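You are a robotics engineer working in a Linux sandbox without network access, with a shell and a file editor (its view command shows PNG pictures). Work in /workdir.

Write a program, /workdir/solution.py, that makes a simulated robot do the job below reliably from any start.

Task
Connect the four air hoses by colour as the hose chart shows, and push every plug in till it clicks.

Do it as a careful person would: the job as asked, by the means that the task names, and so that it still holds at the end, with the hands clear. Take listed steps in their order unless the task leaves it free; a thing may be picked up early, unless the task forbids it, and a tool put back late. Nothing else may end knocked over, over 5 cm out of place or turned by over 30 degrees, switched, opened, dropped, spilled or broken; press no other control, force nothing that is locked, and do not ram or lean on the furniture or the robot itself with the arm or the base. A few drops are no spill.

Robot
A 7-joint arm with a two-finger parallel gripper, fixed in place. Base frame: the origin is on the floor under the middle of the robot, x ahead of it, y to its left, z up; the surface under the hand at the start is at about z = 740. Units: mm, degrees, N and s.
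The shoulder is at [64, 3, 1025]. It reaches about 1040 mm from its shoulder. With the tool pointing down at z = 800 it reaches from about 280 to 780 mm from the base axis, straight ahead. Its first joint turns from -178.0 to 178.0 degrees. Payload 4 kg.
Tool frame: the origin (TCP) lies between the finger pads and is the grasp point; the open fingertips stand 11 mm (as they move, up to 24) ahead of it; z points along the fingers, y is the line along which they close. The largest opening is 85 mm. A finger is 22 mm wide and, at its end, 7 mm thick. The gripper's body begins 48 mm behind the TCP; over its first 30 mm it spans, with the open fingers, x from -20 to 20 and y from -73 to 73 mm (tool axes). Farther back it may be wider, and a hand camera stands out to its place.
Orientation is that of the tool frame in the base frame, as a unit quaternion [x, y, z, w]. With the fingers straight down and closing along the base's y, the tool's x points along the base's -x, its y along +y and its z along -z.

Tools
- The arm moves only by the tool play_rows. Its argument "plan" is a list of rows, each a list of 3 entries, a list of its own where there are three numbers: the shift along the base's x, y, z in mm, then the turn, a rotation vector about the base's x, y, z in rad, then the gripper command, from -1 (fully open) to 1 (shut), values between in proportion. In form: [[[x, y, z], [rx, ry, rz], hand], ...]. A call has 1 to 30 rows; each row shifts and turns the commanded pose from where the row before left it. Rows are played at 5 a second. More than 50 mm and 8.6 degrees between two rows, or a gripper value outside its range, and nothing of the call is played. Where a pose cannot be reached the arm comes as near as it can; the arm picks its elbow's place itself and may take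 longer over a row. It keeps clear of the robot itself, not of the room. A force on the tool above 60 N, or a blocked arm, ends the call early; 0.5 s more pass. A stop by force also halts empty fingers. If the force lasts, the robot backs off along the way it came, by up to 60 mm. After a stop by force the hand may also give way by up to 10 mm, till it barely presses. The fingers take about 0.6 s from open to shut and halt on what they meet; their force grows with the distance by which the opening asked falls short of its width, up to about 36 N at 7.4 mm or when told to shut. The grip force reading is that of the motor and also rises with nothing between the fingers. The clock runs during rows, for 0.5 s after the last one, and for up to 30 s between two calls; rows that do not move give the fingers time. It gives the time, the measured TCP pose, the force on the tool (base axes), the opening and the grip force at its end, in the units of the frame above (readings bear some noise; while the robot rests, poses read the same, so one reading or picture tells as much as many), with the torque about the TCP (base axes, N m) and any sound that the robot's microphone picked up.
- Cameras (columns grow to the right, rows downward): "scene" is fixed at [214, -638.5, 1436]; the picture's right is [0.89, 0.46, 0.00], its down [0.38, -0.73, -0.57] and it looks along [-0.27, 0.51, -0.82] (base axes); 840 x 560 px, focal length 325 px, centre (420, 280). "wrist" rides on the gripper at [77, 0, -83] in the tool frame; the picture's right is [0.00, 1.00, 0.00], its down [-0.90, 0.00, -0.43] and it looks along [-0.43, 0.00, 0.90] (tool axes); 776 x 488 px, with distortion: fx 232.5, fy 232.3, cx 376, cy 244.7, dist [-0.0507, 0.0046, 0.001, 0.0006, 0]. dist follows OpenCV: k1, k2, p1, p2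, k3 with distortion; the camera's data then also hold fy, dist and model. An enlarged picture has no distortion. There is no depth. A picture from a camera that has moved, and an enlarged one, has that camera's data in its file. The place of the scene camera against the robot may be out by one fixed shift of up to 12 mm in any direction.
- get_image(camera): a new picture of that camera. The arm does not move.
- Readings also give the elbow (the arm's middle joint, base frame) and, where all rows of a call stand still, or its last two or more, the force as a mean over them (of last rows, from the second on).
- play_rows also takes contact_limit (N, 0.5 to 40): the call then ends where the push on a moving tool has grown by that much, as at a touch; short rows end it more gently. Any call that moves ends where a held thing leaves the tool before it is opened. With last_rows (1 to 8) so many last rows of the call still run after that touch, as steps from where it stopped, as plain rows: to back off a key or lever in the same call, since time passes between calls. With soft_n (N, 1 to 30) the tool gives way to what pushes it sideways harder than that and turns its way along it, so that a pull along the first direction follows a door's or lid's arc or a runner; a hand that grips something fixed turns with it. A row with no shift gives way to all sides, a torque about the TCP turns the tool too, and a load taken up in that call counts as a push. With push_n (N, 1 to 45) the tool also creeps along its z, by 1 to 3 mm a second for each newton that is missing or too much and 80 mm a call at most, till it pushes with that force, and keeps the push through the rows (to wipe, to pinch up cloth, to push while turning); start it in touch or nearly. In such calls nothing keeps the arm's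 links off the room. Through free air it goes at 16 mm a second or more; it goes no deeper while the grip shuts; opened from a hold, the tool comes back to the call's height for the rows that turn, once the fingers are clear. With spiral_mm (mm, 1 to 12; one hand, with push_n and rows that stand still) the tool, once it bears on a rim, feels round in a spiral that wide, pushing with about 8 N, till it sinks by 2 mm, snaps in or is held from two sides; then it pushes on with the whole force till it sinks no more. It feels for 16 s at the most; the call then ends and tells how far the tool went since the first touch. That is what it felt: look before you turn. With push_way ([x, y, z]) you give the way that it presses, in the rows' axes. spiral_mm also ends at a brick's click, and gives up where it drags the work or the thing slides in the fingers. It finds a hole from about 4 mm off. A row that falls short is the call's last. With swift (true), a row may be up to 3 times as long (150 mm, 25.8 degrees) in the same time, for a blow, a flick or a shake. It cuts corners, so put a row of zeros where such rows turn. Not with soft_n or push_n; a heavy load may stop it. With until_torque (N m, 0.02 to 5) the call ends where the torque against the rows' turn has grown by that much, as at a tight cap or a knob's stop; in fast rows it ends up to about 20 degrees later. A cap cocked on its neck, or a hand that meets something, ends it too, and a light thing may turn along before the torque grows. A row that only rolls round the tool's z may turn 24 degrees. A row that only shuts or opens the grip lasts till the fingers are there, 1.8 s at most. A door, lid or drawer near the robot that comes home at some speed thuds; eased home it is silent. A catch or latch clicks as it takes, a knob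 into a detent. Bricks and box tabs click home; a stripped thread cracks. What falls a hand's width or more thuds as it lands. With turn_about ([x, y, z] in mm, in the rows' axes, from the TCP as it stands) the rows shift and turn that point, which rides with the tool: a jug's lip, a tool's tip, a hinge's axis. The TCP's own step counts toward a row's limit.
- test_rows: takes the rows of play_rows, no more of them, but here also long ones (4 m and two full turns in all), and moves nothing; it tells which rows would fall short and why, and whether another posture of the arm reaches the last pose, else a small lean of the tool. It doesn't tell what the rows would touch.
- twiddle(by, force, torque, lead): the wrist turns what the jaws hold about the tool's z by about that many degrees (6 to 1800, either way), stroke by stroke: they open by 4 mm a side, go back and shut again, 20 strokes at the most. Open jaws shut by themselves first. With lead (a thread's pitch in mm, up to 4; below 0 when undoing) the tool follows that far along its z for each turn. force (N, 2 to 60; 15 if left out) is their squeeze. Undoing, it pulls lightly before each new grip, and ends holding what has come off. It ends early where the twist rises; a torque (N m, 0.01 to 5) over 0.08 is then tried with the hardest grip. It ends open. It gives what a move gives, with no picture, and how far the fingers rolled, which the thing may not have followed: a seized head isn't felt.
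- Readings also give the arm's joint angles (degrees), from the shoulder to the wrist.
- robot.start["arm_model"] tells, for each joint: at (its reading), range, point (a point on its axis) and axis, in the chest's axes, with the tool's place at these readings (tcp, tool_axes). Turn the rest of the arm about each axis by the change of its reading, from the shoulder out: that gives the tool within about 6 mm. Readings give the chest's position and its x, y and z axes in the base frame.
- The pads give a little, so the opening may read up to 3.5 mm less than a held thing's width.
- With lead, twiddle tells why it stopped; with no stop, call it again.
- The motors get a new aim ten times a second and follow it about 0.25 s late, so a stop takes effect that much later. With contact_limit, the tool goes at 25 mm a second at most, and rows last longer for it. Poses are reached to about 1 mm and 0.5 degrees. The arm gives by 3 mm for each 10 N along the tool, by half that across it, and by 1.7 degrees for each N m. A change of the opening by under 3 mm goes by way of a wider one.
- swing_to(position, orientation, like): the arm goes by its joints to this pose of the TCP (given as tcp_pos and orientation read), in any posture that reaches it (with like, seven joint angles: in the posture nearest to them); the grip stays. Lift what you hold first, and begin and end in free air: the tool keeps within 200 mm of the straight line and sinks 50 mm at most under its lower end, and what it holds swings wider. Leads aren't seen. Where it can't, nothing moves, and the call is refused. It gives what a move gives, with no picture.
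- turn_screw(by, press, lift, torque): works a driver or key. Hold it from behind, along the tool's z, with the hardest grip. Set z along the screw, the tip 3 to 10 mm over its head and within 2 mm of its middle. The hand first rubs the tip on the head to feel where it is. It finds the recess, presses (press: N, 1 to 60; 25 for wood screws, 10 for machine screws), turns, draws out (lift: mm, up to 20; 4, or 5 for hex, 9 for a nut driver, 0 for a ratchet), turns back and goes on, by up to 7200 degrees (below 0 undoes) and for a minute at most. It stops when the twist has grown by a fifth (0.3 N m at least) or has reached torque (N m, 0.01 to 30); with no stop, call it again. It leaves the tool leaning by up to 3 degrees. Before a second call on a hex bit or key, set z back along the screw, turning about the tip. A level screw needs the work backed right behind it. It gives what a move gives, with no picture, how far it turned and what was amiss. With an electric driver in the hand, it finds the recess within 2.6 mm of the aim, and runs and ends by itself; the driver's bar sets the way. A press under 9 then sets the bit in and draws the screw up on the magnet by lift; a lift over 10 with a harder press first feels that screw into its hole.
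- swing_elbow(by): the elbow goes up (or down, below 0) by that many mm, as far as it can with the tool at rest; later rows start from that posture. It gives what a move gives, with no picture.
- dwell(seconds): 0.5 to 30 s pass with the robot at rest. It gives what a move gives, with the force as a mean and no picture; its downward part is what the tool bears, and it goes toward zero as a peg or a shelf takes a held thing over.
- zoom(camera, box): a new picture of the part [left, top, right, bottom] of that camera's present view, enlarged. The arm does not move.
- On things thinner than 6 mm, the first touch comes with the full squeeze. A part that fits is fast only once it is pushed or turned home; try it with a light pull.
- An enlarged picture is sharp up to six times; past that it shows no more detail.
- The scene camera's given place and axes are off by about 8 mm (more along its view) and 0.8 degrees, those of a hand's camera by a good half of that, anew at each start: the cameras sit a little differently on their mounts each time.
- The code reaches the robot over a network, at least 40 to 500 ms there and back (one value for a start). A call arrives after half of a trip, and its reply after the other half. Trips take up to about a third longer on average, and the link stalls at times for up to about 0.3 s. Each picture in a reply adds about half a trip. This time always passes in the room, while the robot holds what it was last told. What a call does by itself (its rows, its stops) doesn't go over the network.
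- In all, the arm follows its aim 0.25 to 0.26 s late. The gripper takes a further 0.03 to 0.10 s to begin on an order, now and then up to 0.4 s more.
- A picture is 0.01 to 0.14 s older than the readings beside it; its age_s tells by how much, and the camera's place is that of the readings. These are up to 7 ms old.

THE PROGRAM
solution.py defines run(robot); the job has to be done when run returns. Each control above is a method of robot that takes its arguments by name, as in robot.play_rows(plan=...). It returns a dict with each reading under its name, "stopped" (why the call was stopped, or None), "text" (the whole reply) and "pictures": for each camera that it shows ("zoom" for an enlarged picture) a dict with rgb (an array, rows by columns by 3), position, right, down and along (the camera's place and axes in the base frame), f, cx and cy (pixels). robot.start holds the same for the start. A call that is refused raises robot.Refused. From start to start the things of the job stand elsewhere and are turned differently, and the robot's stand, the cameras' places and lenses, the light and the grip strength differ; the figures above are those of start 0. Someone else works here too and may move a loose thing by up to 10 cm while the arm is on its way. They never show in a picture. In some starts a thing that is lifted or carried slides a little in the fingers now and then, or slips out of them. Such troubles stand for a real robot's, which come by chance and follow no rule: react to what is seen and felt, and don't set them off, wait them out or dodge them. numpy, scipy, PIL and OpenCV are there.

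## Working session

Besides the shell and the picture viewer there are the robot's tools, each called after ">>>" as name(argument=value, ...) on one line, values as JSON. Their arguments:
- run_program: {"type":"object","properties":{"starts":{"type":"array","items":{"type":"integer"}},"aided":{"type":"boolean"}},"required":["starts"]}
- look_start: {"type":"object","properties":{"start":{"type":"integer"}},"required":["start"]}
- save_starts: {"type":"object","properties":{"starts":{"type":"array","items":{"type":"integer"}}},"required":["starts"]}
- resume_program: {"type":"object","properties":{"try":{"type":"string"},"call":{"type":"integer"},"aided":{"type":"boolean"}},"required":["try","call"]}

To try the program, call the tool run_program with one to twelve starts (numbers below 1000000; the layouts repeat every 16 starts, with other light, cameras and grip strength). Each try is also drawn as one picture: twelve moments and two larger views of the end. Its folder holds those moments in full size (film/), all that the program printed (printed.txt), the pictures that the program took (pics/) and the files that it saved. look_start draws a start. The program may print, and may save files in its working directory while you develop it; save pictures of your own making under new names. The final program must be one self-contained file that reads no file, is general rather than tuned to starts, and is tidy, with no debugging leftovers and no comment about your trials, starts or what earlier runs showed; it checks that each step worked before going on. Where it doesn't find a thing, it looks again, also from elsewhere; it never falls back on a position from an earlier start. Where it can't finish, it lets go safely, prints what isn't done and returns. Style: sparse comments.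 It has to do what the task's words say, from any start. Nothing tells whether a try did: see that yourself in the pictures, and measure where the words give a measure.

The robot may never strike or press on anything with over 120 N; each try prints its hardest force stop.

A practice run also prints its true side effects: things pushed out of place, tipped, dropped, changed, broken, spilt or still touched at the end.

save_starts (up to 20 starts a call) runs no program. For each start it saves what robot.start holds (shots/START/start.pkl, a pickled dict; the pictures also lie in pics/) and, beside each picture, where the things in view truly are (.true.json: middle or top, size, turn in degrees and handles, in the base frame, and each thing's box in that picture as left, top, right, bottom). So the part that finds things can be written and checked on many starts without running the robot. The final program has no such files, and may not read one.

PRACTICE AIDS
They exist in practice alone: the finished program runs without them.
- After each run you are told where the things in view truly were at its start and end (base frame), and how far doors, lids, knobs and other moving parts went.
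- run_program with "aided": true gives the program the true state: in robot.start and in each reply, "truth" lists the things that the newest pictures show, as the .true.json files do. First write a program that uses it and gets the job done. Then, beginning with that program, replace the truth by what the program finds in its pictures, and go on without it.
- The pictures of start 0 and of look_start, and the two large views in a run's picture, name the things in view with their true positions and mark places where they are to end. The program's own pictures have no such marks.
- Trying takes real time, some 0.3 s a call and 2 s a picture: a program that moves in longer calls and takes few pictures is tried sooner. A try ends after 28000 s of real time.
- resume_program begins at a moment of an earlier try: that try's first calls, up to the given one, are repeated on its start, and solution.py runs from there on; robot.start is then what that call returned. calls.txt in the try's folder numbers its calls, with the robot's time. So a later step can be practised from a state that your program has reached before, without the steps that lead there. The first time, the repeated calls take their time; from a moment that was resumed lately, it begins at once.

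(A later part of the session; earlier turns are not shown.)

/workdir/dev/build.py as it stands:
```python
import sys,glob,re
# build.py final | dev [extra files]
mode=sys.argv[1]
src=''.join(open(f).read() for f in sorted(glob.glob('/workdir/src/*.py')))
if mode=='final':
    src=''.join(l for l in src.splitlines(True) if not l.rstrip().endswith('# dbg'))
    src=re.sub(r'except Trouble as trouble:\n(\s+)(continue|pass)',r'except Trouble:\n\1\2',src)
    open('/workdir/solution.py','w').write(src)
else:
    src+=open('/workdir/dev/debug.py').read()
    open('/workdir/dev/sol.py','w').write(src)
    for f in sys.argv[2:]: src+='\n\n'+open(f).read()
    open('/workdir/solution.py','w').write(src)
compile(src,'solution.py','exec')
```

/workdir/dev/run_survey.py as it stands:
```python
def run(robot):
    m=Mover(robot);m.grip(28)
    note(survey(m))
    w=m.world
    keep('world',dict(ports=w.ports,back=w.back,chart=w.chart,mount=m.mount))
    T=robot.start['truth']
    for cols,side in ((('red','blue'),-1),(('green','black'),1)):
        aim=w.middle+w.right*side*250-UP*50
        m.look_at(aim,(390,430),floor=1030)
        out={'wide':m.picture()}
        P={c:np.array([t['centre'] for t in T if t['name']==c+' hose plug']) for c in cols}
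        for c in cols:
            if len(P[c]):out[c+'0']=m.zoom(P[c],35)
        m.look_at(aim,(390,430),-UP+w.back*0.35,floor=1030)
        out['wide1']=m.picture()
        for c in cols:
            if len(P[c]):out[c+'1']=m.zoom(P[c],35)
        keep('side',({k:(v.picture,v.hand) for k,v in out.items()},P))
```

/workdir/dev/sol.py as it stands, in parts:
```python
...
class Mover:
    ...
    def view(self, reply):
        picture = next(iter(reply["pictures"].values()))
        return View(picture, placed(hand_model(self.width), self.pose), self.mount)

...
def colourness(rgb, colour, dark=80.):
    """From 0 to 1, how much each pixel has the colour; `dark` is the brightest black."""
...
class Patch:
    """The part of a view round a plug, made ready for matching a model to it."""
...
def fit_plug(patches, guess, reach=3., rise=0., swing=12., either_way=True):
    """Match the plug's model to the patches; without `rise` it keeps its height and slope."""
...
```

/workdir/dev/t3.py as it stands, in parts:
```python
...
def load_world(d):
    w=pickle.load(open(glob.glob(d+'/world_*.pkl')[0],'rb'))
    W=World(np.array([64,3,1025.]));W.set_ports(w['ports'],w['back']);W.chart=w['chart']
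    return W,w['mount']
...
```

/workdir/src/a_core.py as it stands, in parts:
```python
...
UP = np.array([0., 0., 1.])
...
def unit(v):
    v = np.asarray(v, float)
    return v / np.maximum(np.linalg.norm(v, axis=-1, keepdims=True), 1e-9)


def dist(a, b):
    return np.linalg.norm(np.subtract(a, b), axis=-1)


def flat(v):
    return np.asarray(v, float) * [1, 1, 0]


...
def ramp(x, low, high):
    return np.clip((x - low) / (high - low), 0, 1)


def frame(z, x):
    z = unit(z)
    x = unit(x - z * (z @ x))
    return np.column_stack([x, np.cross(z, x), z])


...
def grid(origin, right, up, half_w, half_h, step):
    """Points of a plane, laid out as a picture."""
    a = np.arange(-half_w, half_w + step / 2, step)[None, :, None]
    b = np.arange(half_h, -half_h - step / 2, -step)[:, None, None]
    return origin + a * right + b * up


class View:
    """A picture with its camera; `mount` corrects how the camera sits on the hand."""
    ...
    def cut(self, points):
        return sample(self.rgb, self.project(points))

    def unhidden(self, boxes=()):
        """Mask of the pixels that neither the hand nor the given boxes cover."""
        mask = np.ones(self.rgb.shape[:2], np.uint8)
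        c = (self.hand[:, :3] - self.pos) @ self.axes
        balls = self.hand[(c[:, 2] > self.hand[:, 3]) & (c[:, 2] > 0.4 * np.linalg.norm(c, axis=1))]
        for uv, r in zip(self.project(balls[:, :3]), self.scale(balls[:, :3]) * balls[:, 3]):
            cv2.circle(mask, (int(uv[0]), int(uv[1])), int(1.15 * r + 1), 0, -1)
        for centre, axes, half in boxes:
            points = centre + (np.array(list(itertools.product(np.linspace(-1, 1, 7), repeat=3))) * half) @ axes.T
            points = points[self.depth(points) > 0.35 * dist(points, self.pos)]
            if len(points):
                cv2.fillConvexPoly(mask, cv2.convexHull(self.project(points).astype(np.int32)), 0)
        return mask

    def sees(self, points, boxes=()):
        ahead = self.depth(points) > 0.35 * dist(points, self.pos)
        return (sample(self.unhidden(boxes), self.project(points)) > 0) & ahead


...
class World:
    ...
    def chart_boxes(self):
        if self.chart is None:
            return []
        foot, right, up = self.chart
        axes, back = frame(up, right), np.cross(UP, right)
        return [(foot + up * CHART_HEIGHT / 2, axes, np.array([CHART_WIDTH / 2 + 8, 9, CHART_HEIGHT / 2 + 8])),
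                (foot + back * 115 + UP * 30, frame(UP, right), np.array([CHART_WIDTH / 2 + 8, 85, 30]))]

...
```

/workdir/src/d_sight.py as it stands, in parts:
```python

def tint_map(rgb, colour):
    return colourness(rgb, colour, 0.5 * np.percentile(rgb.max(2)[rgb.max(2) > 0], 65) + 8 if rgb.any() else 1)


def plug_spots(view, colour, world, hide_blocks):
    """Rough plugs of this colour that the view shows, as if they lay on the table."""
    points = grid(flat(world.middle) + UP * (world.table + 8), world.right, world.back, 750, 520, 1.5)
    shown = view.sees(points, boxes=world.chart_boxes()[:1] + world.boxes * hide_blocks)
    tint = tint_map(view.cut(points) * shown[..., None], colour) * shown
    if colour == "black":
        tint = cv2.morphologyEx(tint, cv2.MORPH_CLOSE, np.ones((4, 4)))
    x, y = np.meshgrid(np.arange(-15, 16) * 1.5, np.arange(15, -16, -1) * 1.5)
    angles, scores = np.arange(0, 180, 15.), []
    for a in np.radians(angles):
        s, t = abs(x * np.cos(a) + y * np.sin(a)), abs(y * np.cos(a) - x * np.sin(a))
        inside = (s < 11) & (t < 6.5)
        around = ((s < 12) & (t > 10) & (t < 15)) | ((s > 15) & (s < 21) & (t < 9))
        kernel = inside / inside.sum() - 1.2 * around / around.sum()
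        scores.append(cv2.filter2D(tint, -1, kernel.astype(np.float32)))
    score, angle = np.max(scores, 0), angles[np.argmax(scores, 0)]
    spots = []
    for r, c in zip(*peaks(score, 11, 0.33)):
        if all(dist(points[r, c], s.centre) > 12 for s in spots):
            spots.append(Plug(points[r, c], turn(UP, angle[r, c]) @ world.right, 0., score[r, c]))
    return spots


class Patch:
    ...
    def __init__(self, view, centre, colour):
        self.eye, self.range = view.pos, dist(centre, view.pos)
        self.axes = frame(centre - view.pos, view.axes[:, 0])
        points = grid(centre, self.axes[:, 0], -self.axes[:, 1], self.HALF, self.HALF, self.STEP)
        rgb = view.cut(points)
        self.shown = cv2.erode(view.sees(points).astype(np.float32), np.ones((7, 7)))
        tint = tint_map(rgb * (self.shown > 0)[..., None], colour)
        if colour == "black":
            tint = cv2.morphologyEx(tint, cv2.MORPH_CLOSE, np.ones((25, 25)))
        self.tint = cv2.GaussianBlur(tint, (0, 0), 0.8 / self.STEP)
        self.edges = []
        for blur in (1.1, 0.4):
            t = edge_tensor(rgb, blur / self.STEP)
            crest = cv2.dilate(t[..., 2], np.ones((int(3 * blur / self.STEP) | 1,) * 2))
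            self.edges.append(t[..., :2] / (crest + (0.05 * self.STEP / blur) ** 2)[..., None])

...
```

View /workdir/dev/t.png

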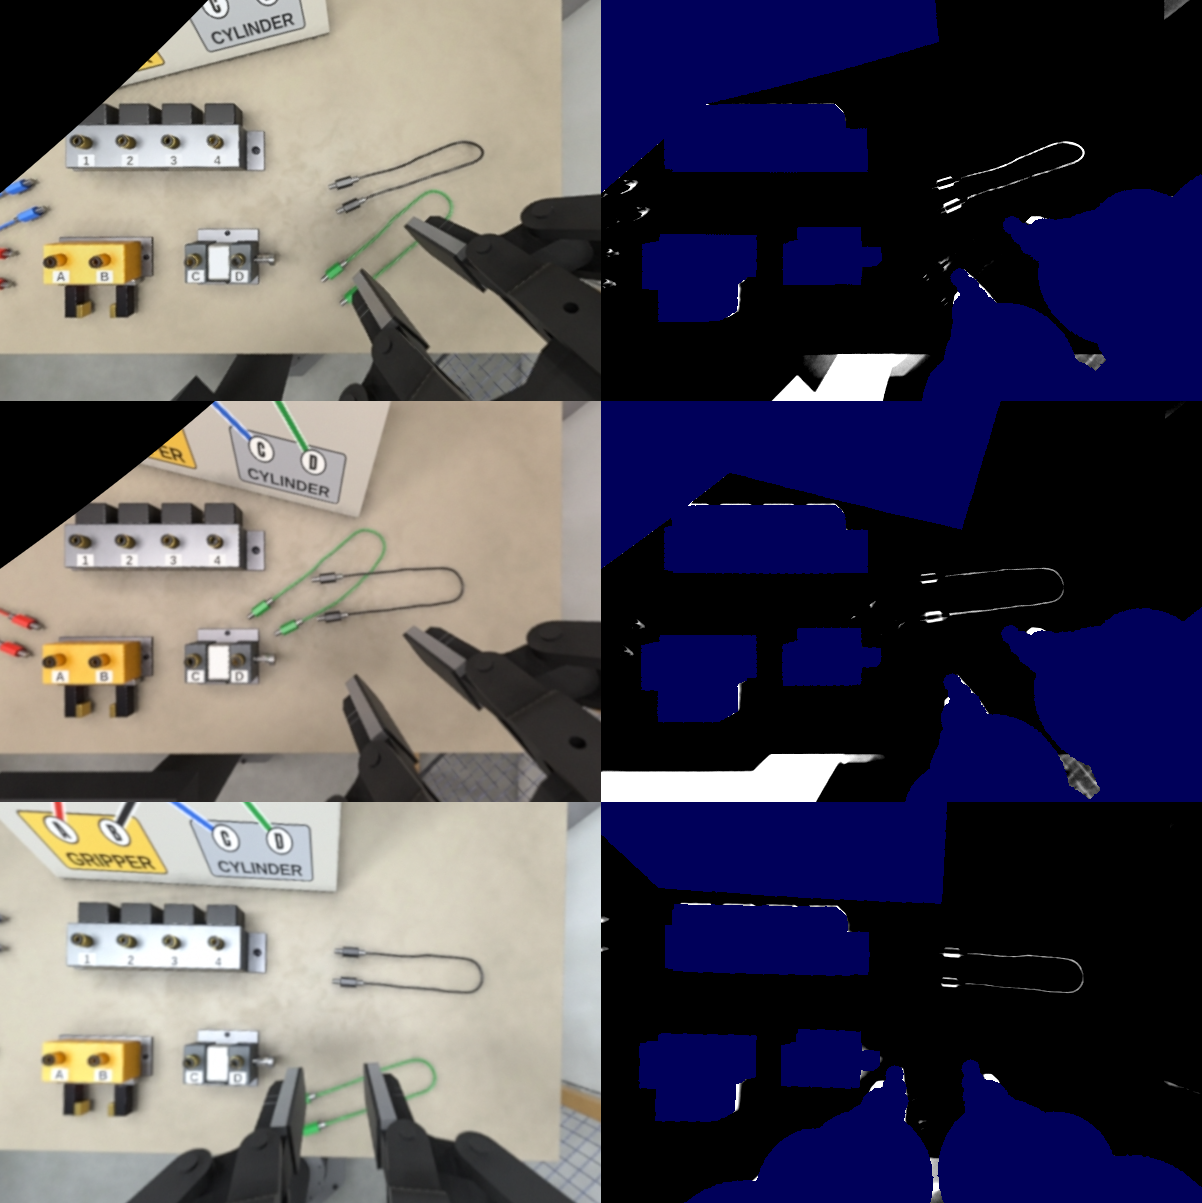

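```bash
cd /workdir && python3 - <<'E'
s=open('/workdir/src/d_sight.py').read()
a=s.index('def tint_map');b=s.index('    x, y = np.meshgrid(np.arange(-15')
s=s[:a]+'''def tint_map(rgb, colour, table):
    """Like colourness; black also takes in its grey glare, judged against the `table` pixels."""
    if colour != "black" or table.sum() < 50:
        return colourness(rgb, colour)
    ground, light = np.median(rgb[table], 0) + 8, rgb.astype(np.float32) + 8
    bluer = light[..., 2] / light[..., 0] * ground[0] / ground[2]
    glare = colourness(rgb, colour, 0.75 * ground.max()) * ramp(bluer, 1.06, 1.15)
    return np.maximum(colourness(rgb, colour, 0.47 * ground.max()), glare).astype(np.float32)


def plug_spots(view, colour, world, hide_blocks):
    """Rough plugs of this colour that the view shows, as if they lay on the table."""
    points = grid(flat(world.middle) + UP * (world.table + 8), world.right, world.back, 700, 420, 1.5)
    shown = view.sees(points, world.chart_boxes()[:1] + world.boxes * hide_blocks)
    tint = tint_map(view.cut(points), colour, shown & (dist(points, world.middle) < 330))
    tint = np.where(shown, tint, np.float32(0.25 if colour == "black" else 0))
'''+s[b:]
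s=s.replace('''        tint = tint_map(rgb * (self.shown > 0)[..., None], colour)
        if colour == "black":
            tint = cv2.morphologyEx(tint, cv2.MORPH_CLOSE, np.ones((25, 25)))
        self.tint = cv2.GaussianBlur(tint, (0, 0), 0.8 / self.STEP)
''','''        self.tint = cv2.GaussianBlur(tint_map(rgb, colour, self.shown > 0), (0, 0), 0.8 / self.STEP)
''')
open('/workdir/src/d_sight.py','w').write(s)
s=open('/workdir/src/a_core.py').read()
s=s.replace("int(1.15 * r + 1), 0, -1)","int(1.15 * r + 1 + self.f[0] / 80), 0, -1)")
s=s.replace("repeat=3))) * half) @ axes.T","repeat=3))) * (half + 2)) @ axes.T")
open('/workdir/src/a_core.py','w').write(s)
E
python3 dev/build.py dev dev/run_survey.py; python3 dev/t3.py runs/011_start{0,2,3,5,7,12} runs/010_start1 | grep -A2 black | grep -v -E "^--|red|blue|green"
```

```text
1_start0 black spots [(0.83, 1.8), (0.63, 310.9), (0.59, 1.9), (0.46, 458.2), (0.45, 473.9), (0.45, 747.8)] 1.1s
   one [-0.99 -0.96 -0.07] 69.6 r57 s0.71/0.54  two [-1.1  -1.05 -0.47] 69.8 p1.1 r5 s0.70 1.1s
   one [-1.09 -0.27 -0.07] 61.8 r5 s0.73/0.54  two [-1.04 -0.28  0.02] 61.7 p1.0 r56 s0.68 1.3s
1_start2 black spots [(0.65, 2.6), (0.49, 0.6), (0.45, 687.8), (0.35, 272.1), (0.34, 402.2)] 1.0s
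   one [-0.88  2.61 -0.43] 54.8 r44 s0.62/0.53  two [-1.02  2.94  0.75] 55.9 p4.3 r43 s0.62 1.3s
   one [ 0.92  1.04 -0.43] 54.5 r56 s0.63/0.52  two [ 1.51  1.01 -4.22] 55.2 p2.2 r4 s0.64 1.1s
1_start3 black spots [(0.85, 2.3), (0.8, 2.5), (0.51, 428.7), (0.5, 437.0), (0.49, 110.2), (0.41, 576.5)] 0.8s
   one [-2.06 -2.19  0.16] 10.5 r17 s0.66/0.53  two [-1.86 -0.62 -2.23] 11.4 p-0.9 r3 s0.62 1.1s
   one [-1.81 -1.7   0.16] 12.0 r14 s0.65/0.59  two [-1.67 -0.28 -0.24] 11.9 p-5.8 r54 s0.60 1.0s
1_start5 black spots [(0.76, 2.3), (0.57, 2.1), (0.44, 684.9), (0.44, 341.6), (0.43, 441.8), (0.36, 304.4)] 0.8s
   one [ 1.23 -0.5  -0.2 ] 98.2 r56 s0.69/0.52  two [ 0.93 -0.38 -4.99] 98.4 p0.5 r42 s0.69 1.0s
   one [ 1.08 -0.65 -0.2 ] 97.0 r56 s0.72/0.55  two [ 1.52 -0.79 -4.34] 96.3 p-3.8 r6 s0.69 0.9s
1_start7 black spots [(0.74, 1.9), (0.5, 1.8), (0.44, 304.2), (0.42, 725.1), (0.37, 459.2), (0.34, 441.7)] 0.8s
   one [-0.36 -0.95  0.25] 68.4 r5 s0.70/0.54  two [-0.97 -0.86 -1.62] 67.3 p0.3 r34 s0.64 0.9s
   one [ 0.52 -1.33  0.24] 66.8 r56 s0.71/0.54  two [ 0.44 -1.22  1.65] 66.7 p0.1 r57 s0.69 0.8s
_start12 black spots [(0.79, 2.2), (0.62, 2.0), (0.46, 530.3), (0.45, 389.9), (0.44, 527.4), (0.39, 388.2)] 0.8s
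   one [-0.74 -1.36  0.23] 40.6 r4 s0.70/0.52  two [ 0.19 -2.73 -5.88] 42.3 p1.4 r5 s0.62 0.8s
   one [-0.52 -1.01  0.23] 42.0 r5 s0.70/0.54  two [-0.53 -1.71 -5.35] 41.9 p-0.6 r4 s0.69 1.2s
0_start1 black spots [(0.75, 1.3), (0.57, 0.5), (0.45, 414.3), (0.42, 601.0), (0.4, 460.5), (0.4, 517.9)] 0.7s
   one [-0.21  0.08 -0.31] 15.1 r55 s0.68/0.52  two [-0.18  0.08 -0.46] 15.3 p0.4 r56 s0.67 0.9s
   one [ 0.7   0.52 -0.31] 15.5 r56 s0.71/0.52  two [ 1.17  0.78 -5.45] 15.4 p-1.2 r2 s0.64 0.8s
```

```bash
cd /workdir && cat >> dev/t3.py <<'E'
def draw(view,plugs,centre=None,half=35,step=0.2):
    c=plugs[0].centre if centre is None else centre
    ax=frame(c-view.pos,view.axes[:,0]);rg=dist(c,view.pos)
    im=view.cut(grid(c,ax[:,0],-ax[:,1],half,half,step)).copy()
    def L(p):
        q=(p-view.pos)@ax;return tuple(((q[:2]*rg/q[2]+half)/step).round().astype(int).tolist())
    for p,col in zip(plugs,[(255,255,0),(255,0,255),(0,255,255)]):
        s=unit(np.cross(p.axis,UP+[0.01,0,0]));u=np.cross(s,p.axis)
        C=[np.cos(np.radians(p.roll+60*k))*s+np.sin(np.radians(p.roll+60*k))*u for k in range(7)]
        si=unit(view.pos-p.centre)
        for k in range(6):
            if (C[k]+C[k+1])@si>0:
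                q=[p.centre+e*p.axis*12+8.08*C[j] for e,j in ((-1,k),(1,k),(1,k+1),(-1,k+1))]
                cv2.polylines(im,[np.array([L(x) for x in q])],True,col,1)
        cv2.circle(im,L(p.centre+24*p.axis),3,col,-1)
    return im
E
cat > /tmp/v.py <<'E'
import sys;sys.path.insert(0,'/workdir/dev')
from t3 import *
rows=[]
for s in (2,3,12):
    d=f'runs/011_start{s}';W,mount=load_world(d)
    o,P=pickle.load(open(sorted(glob.glob(d+'/side_*.pkl'))[1],'rb'))
    V={k:View(p,h,mount) for k,(p,h) in o.items()};c='black';ims=[]
    for sp in plug_spots(V['wide'],c,W,True):
        if dist(P[c],sp.centre).min()>10: continue
        p0=Patch(V[c+'0'],sp.centre,c);p1=Patch(V[c+'1'],sp.centre,c)
        a=fit_plug([p0],sp._replace(centre=sp.centre-UP*0.7));b=fit_plug([p0,p1],a,1.,4.,3.,False)
        ims+=[draw(V[c+'0'],[a,b]),draw(V[c+'1'],[a,b])]
    rows.append(np.hstack(ims))
cv2.imwrite('dev/t.png',np.vstack(rows)[...,::-1])
E
python3 /tmp/v.py
```

```text
(no output)
```

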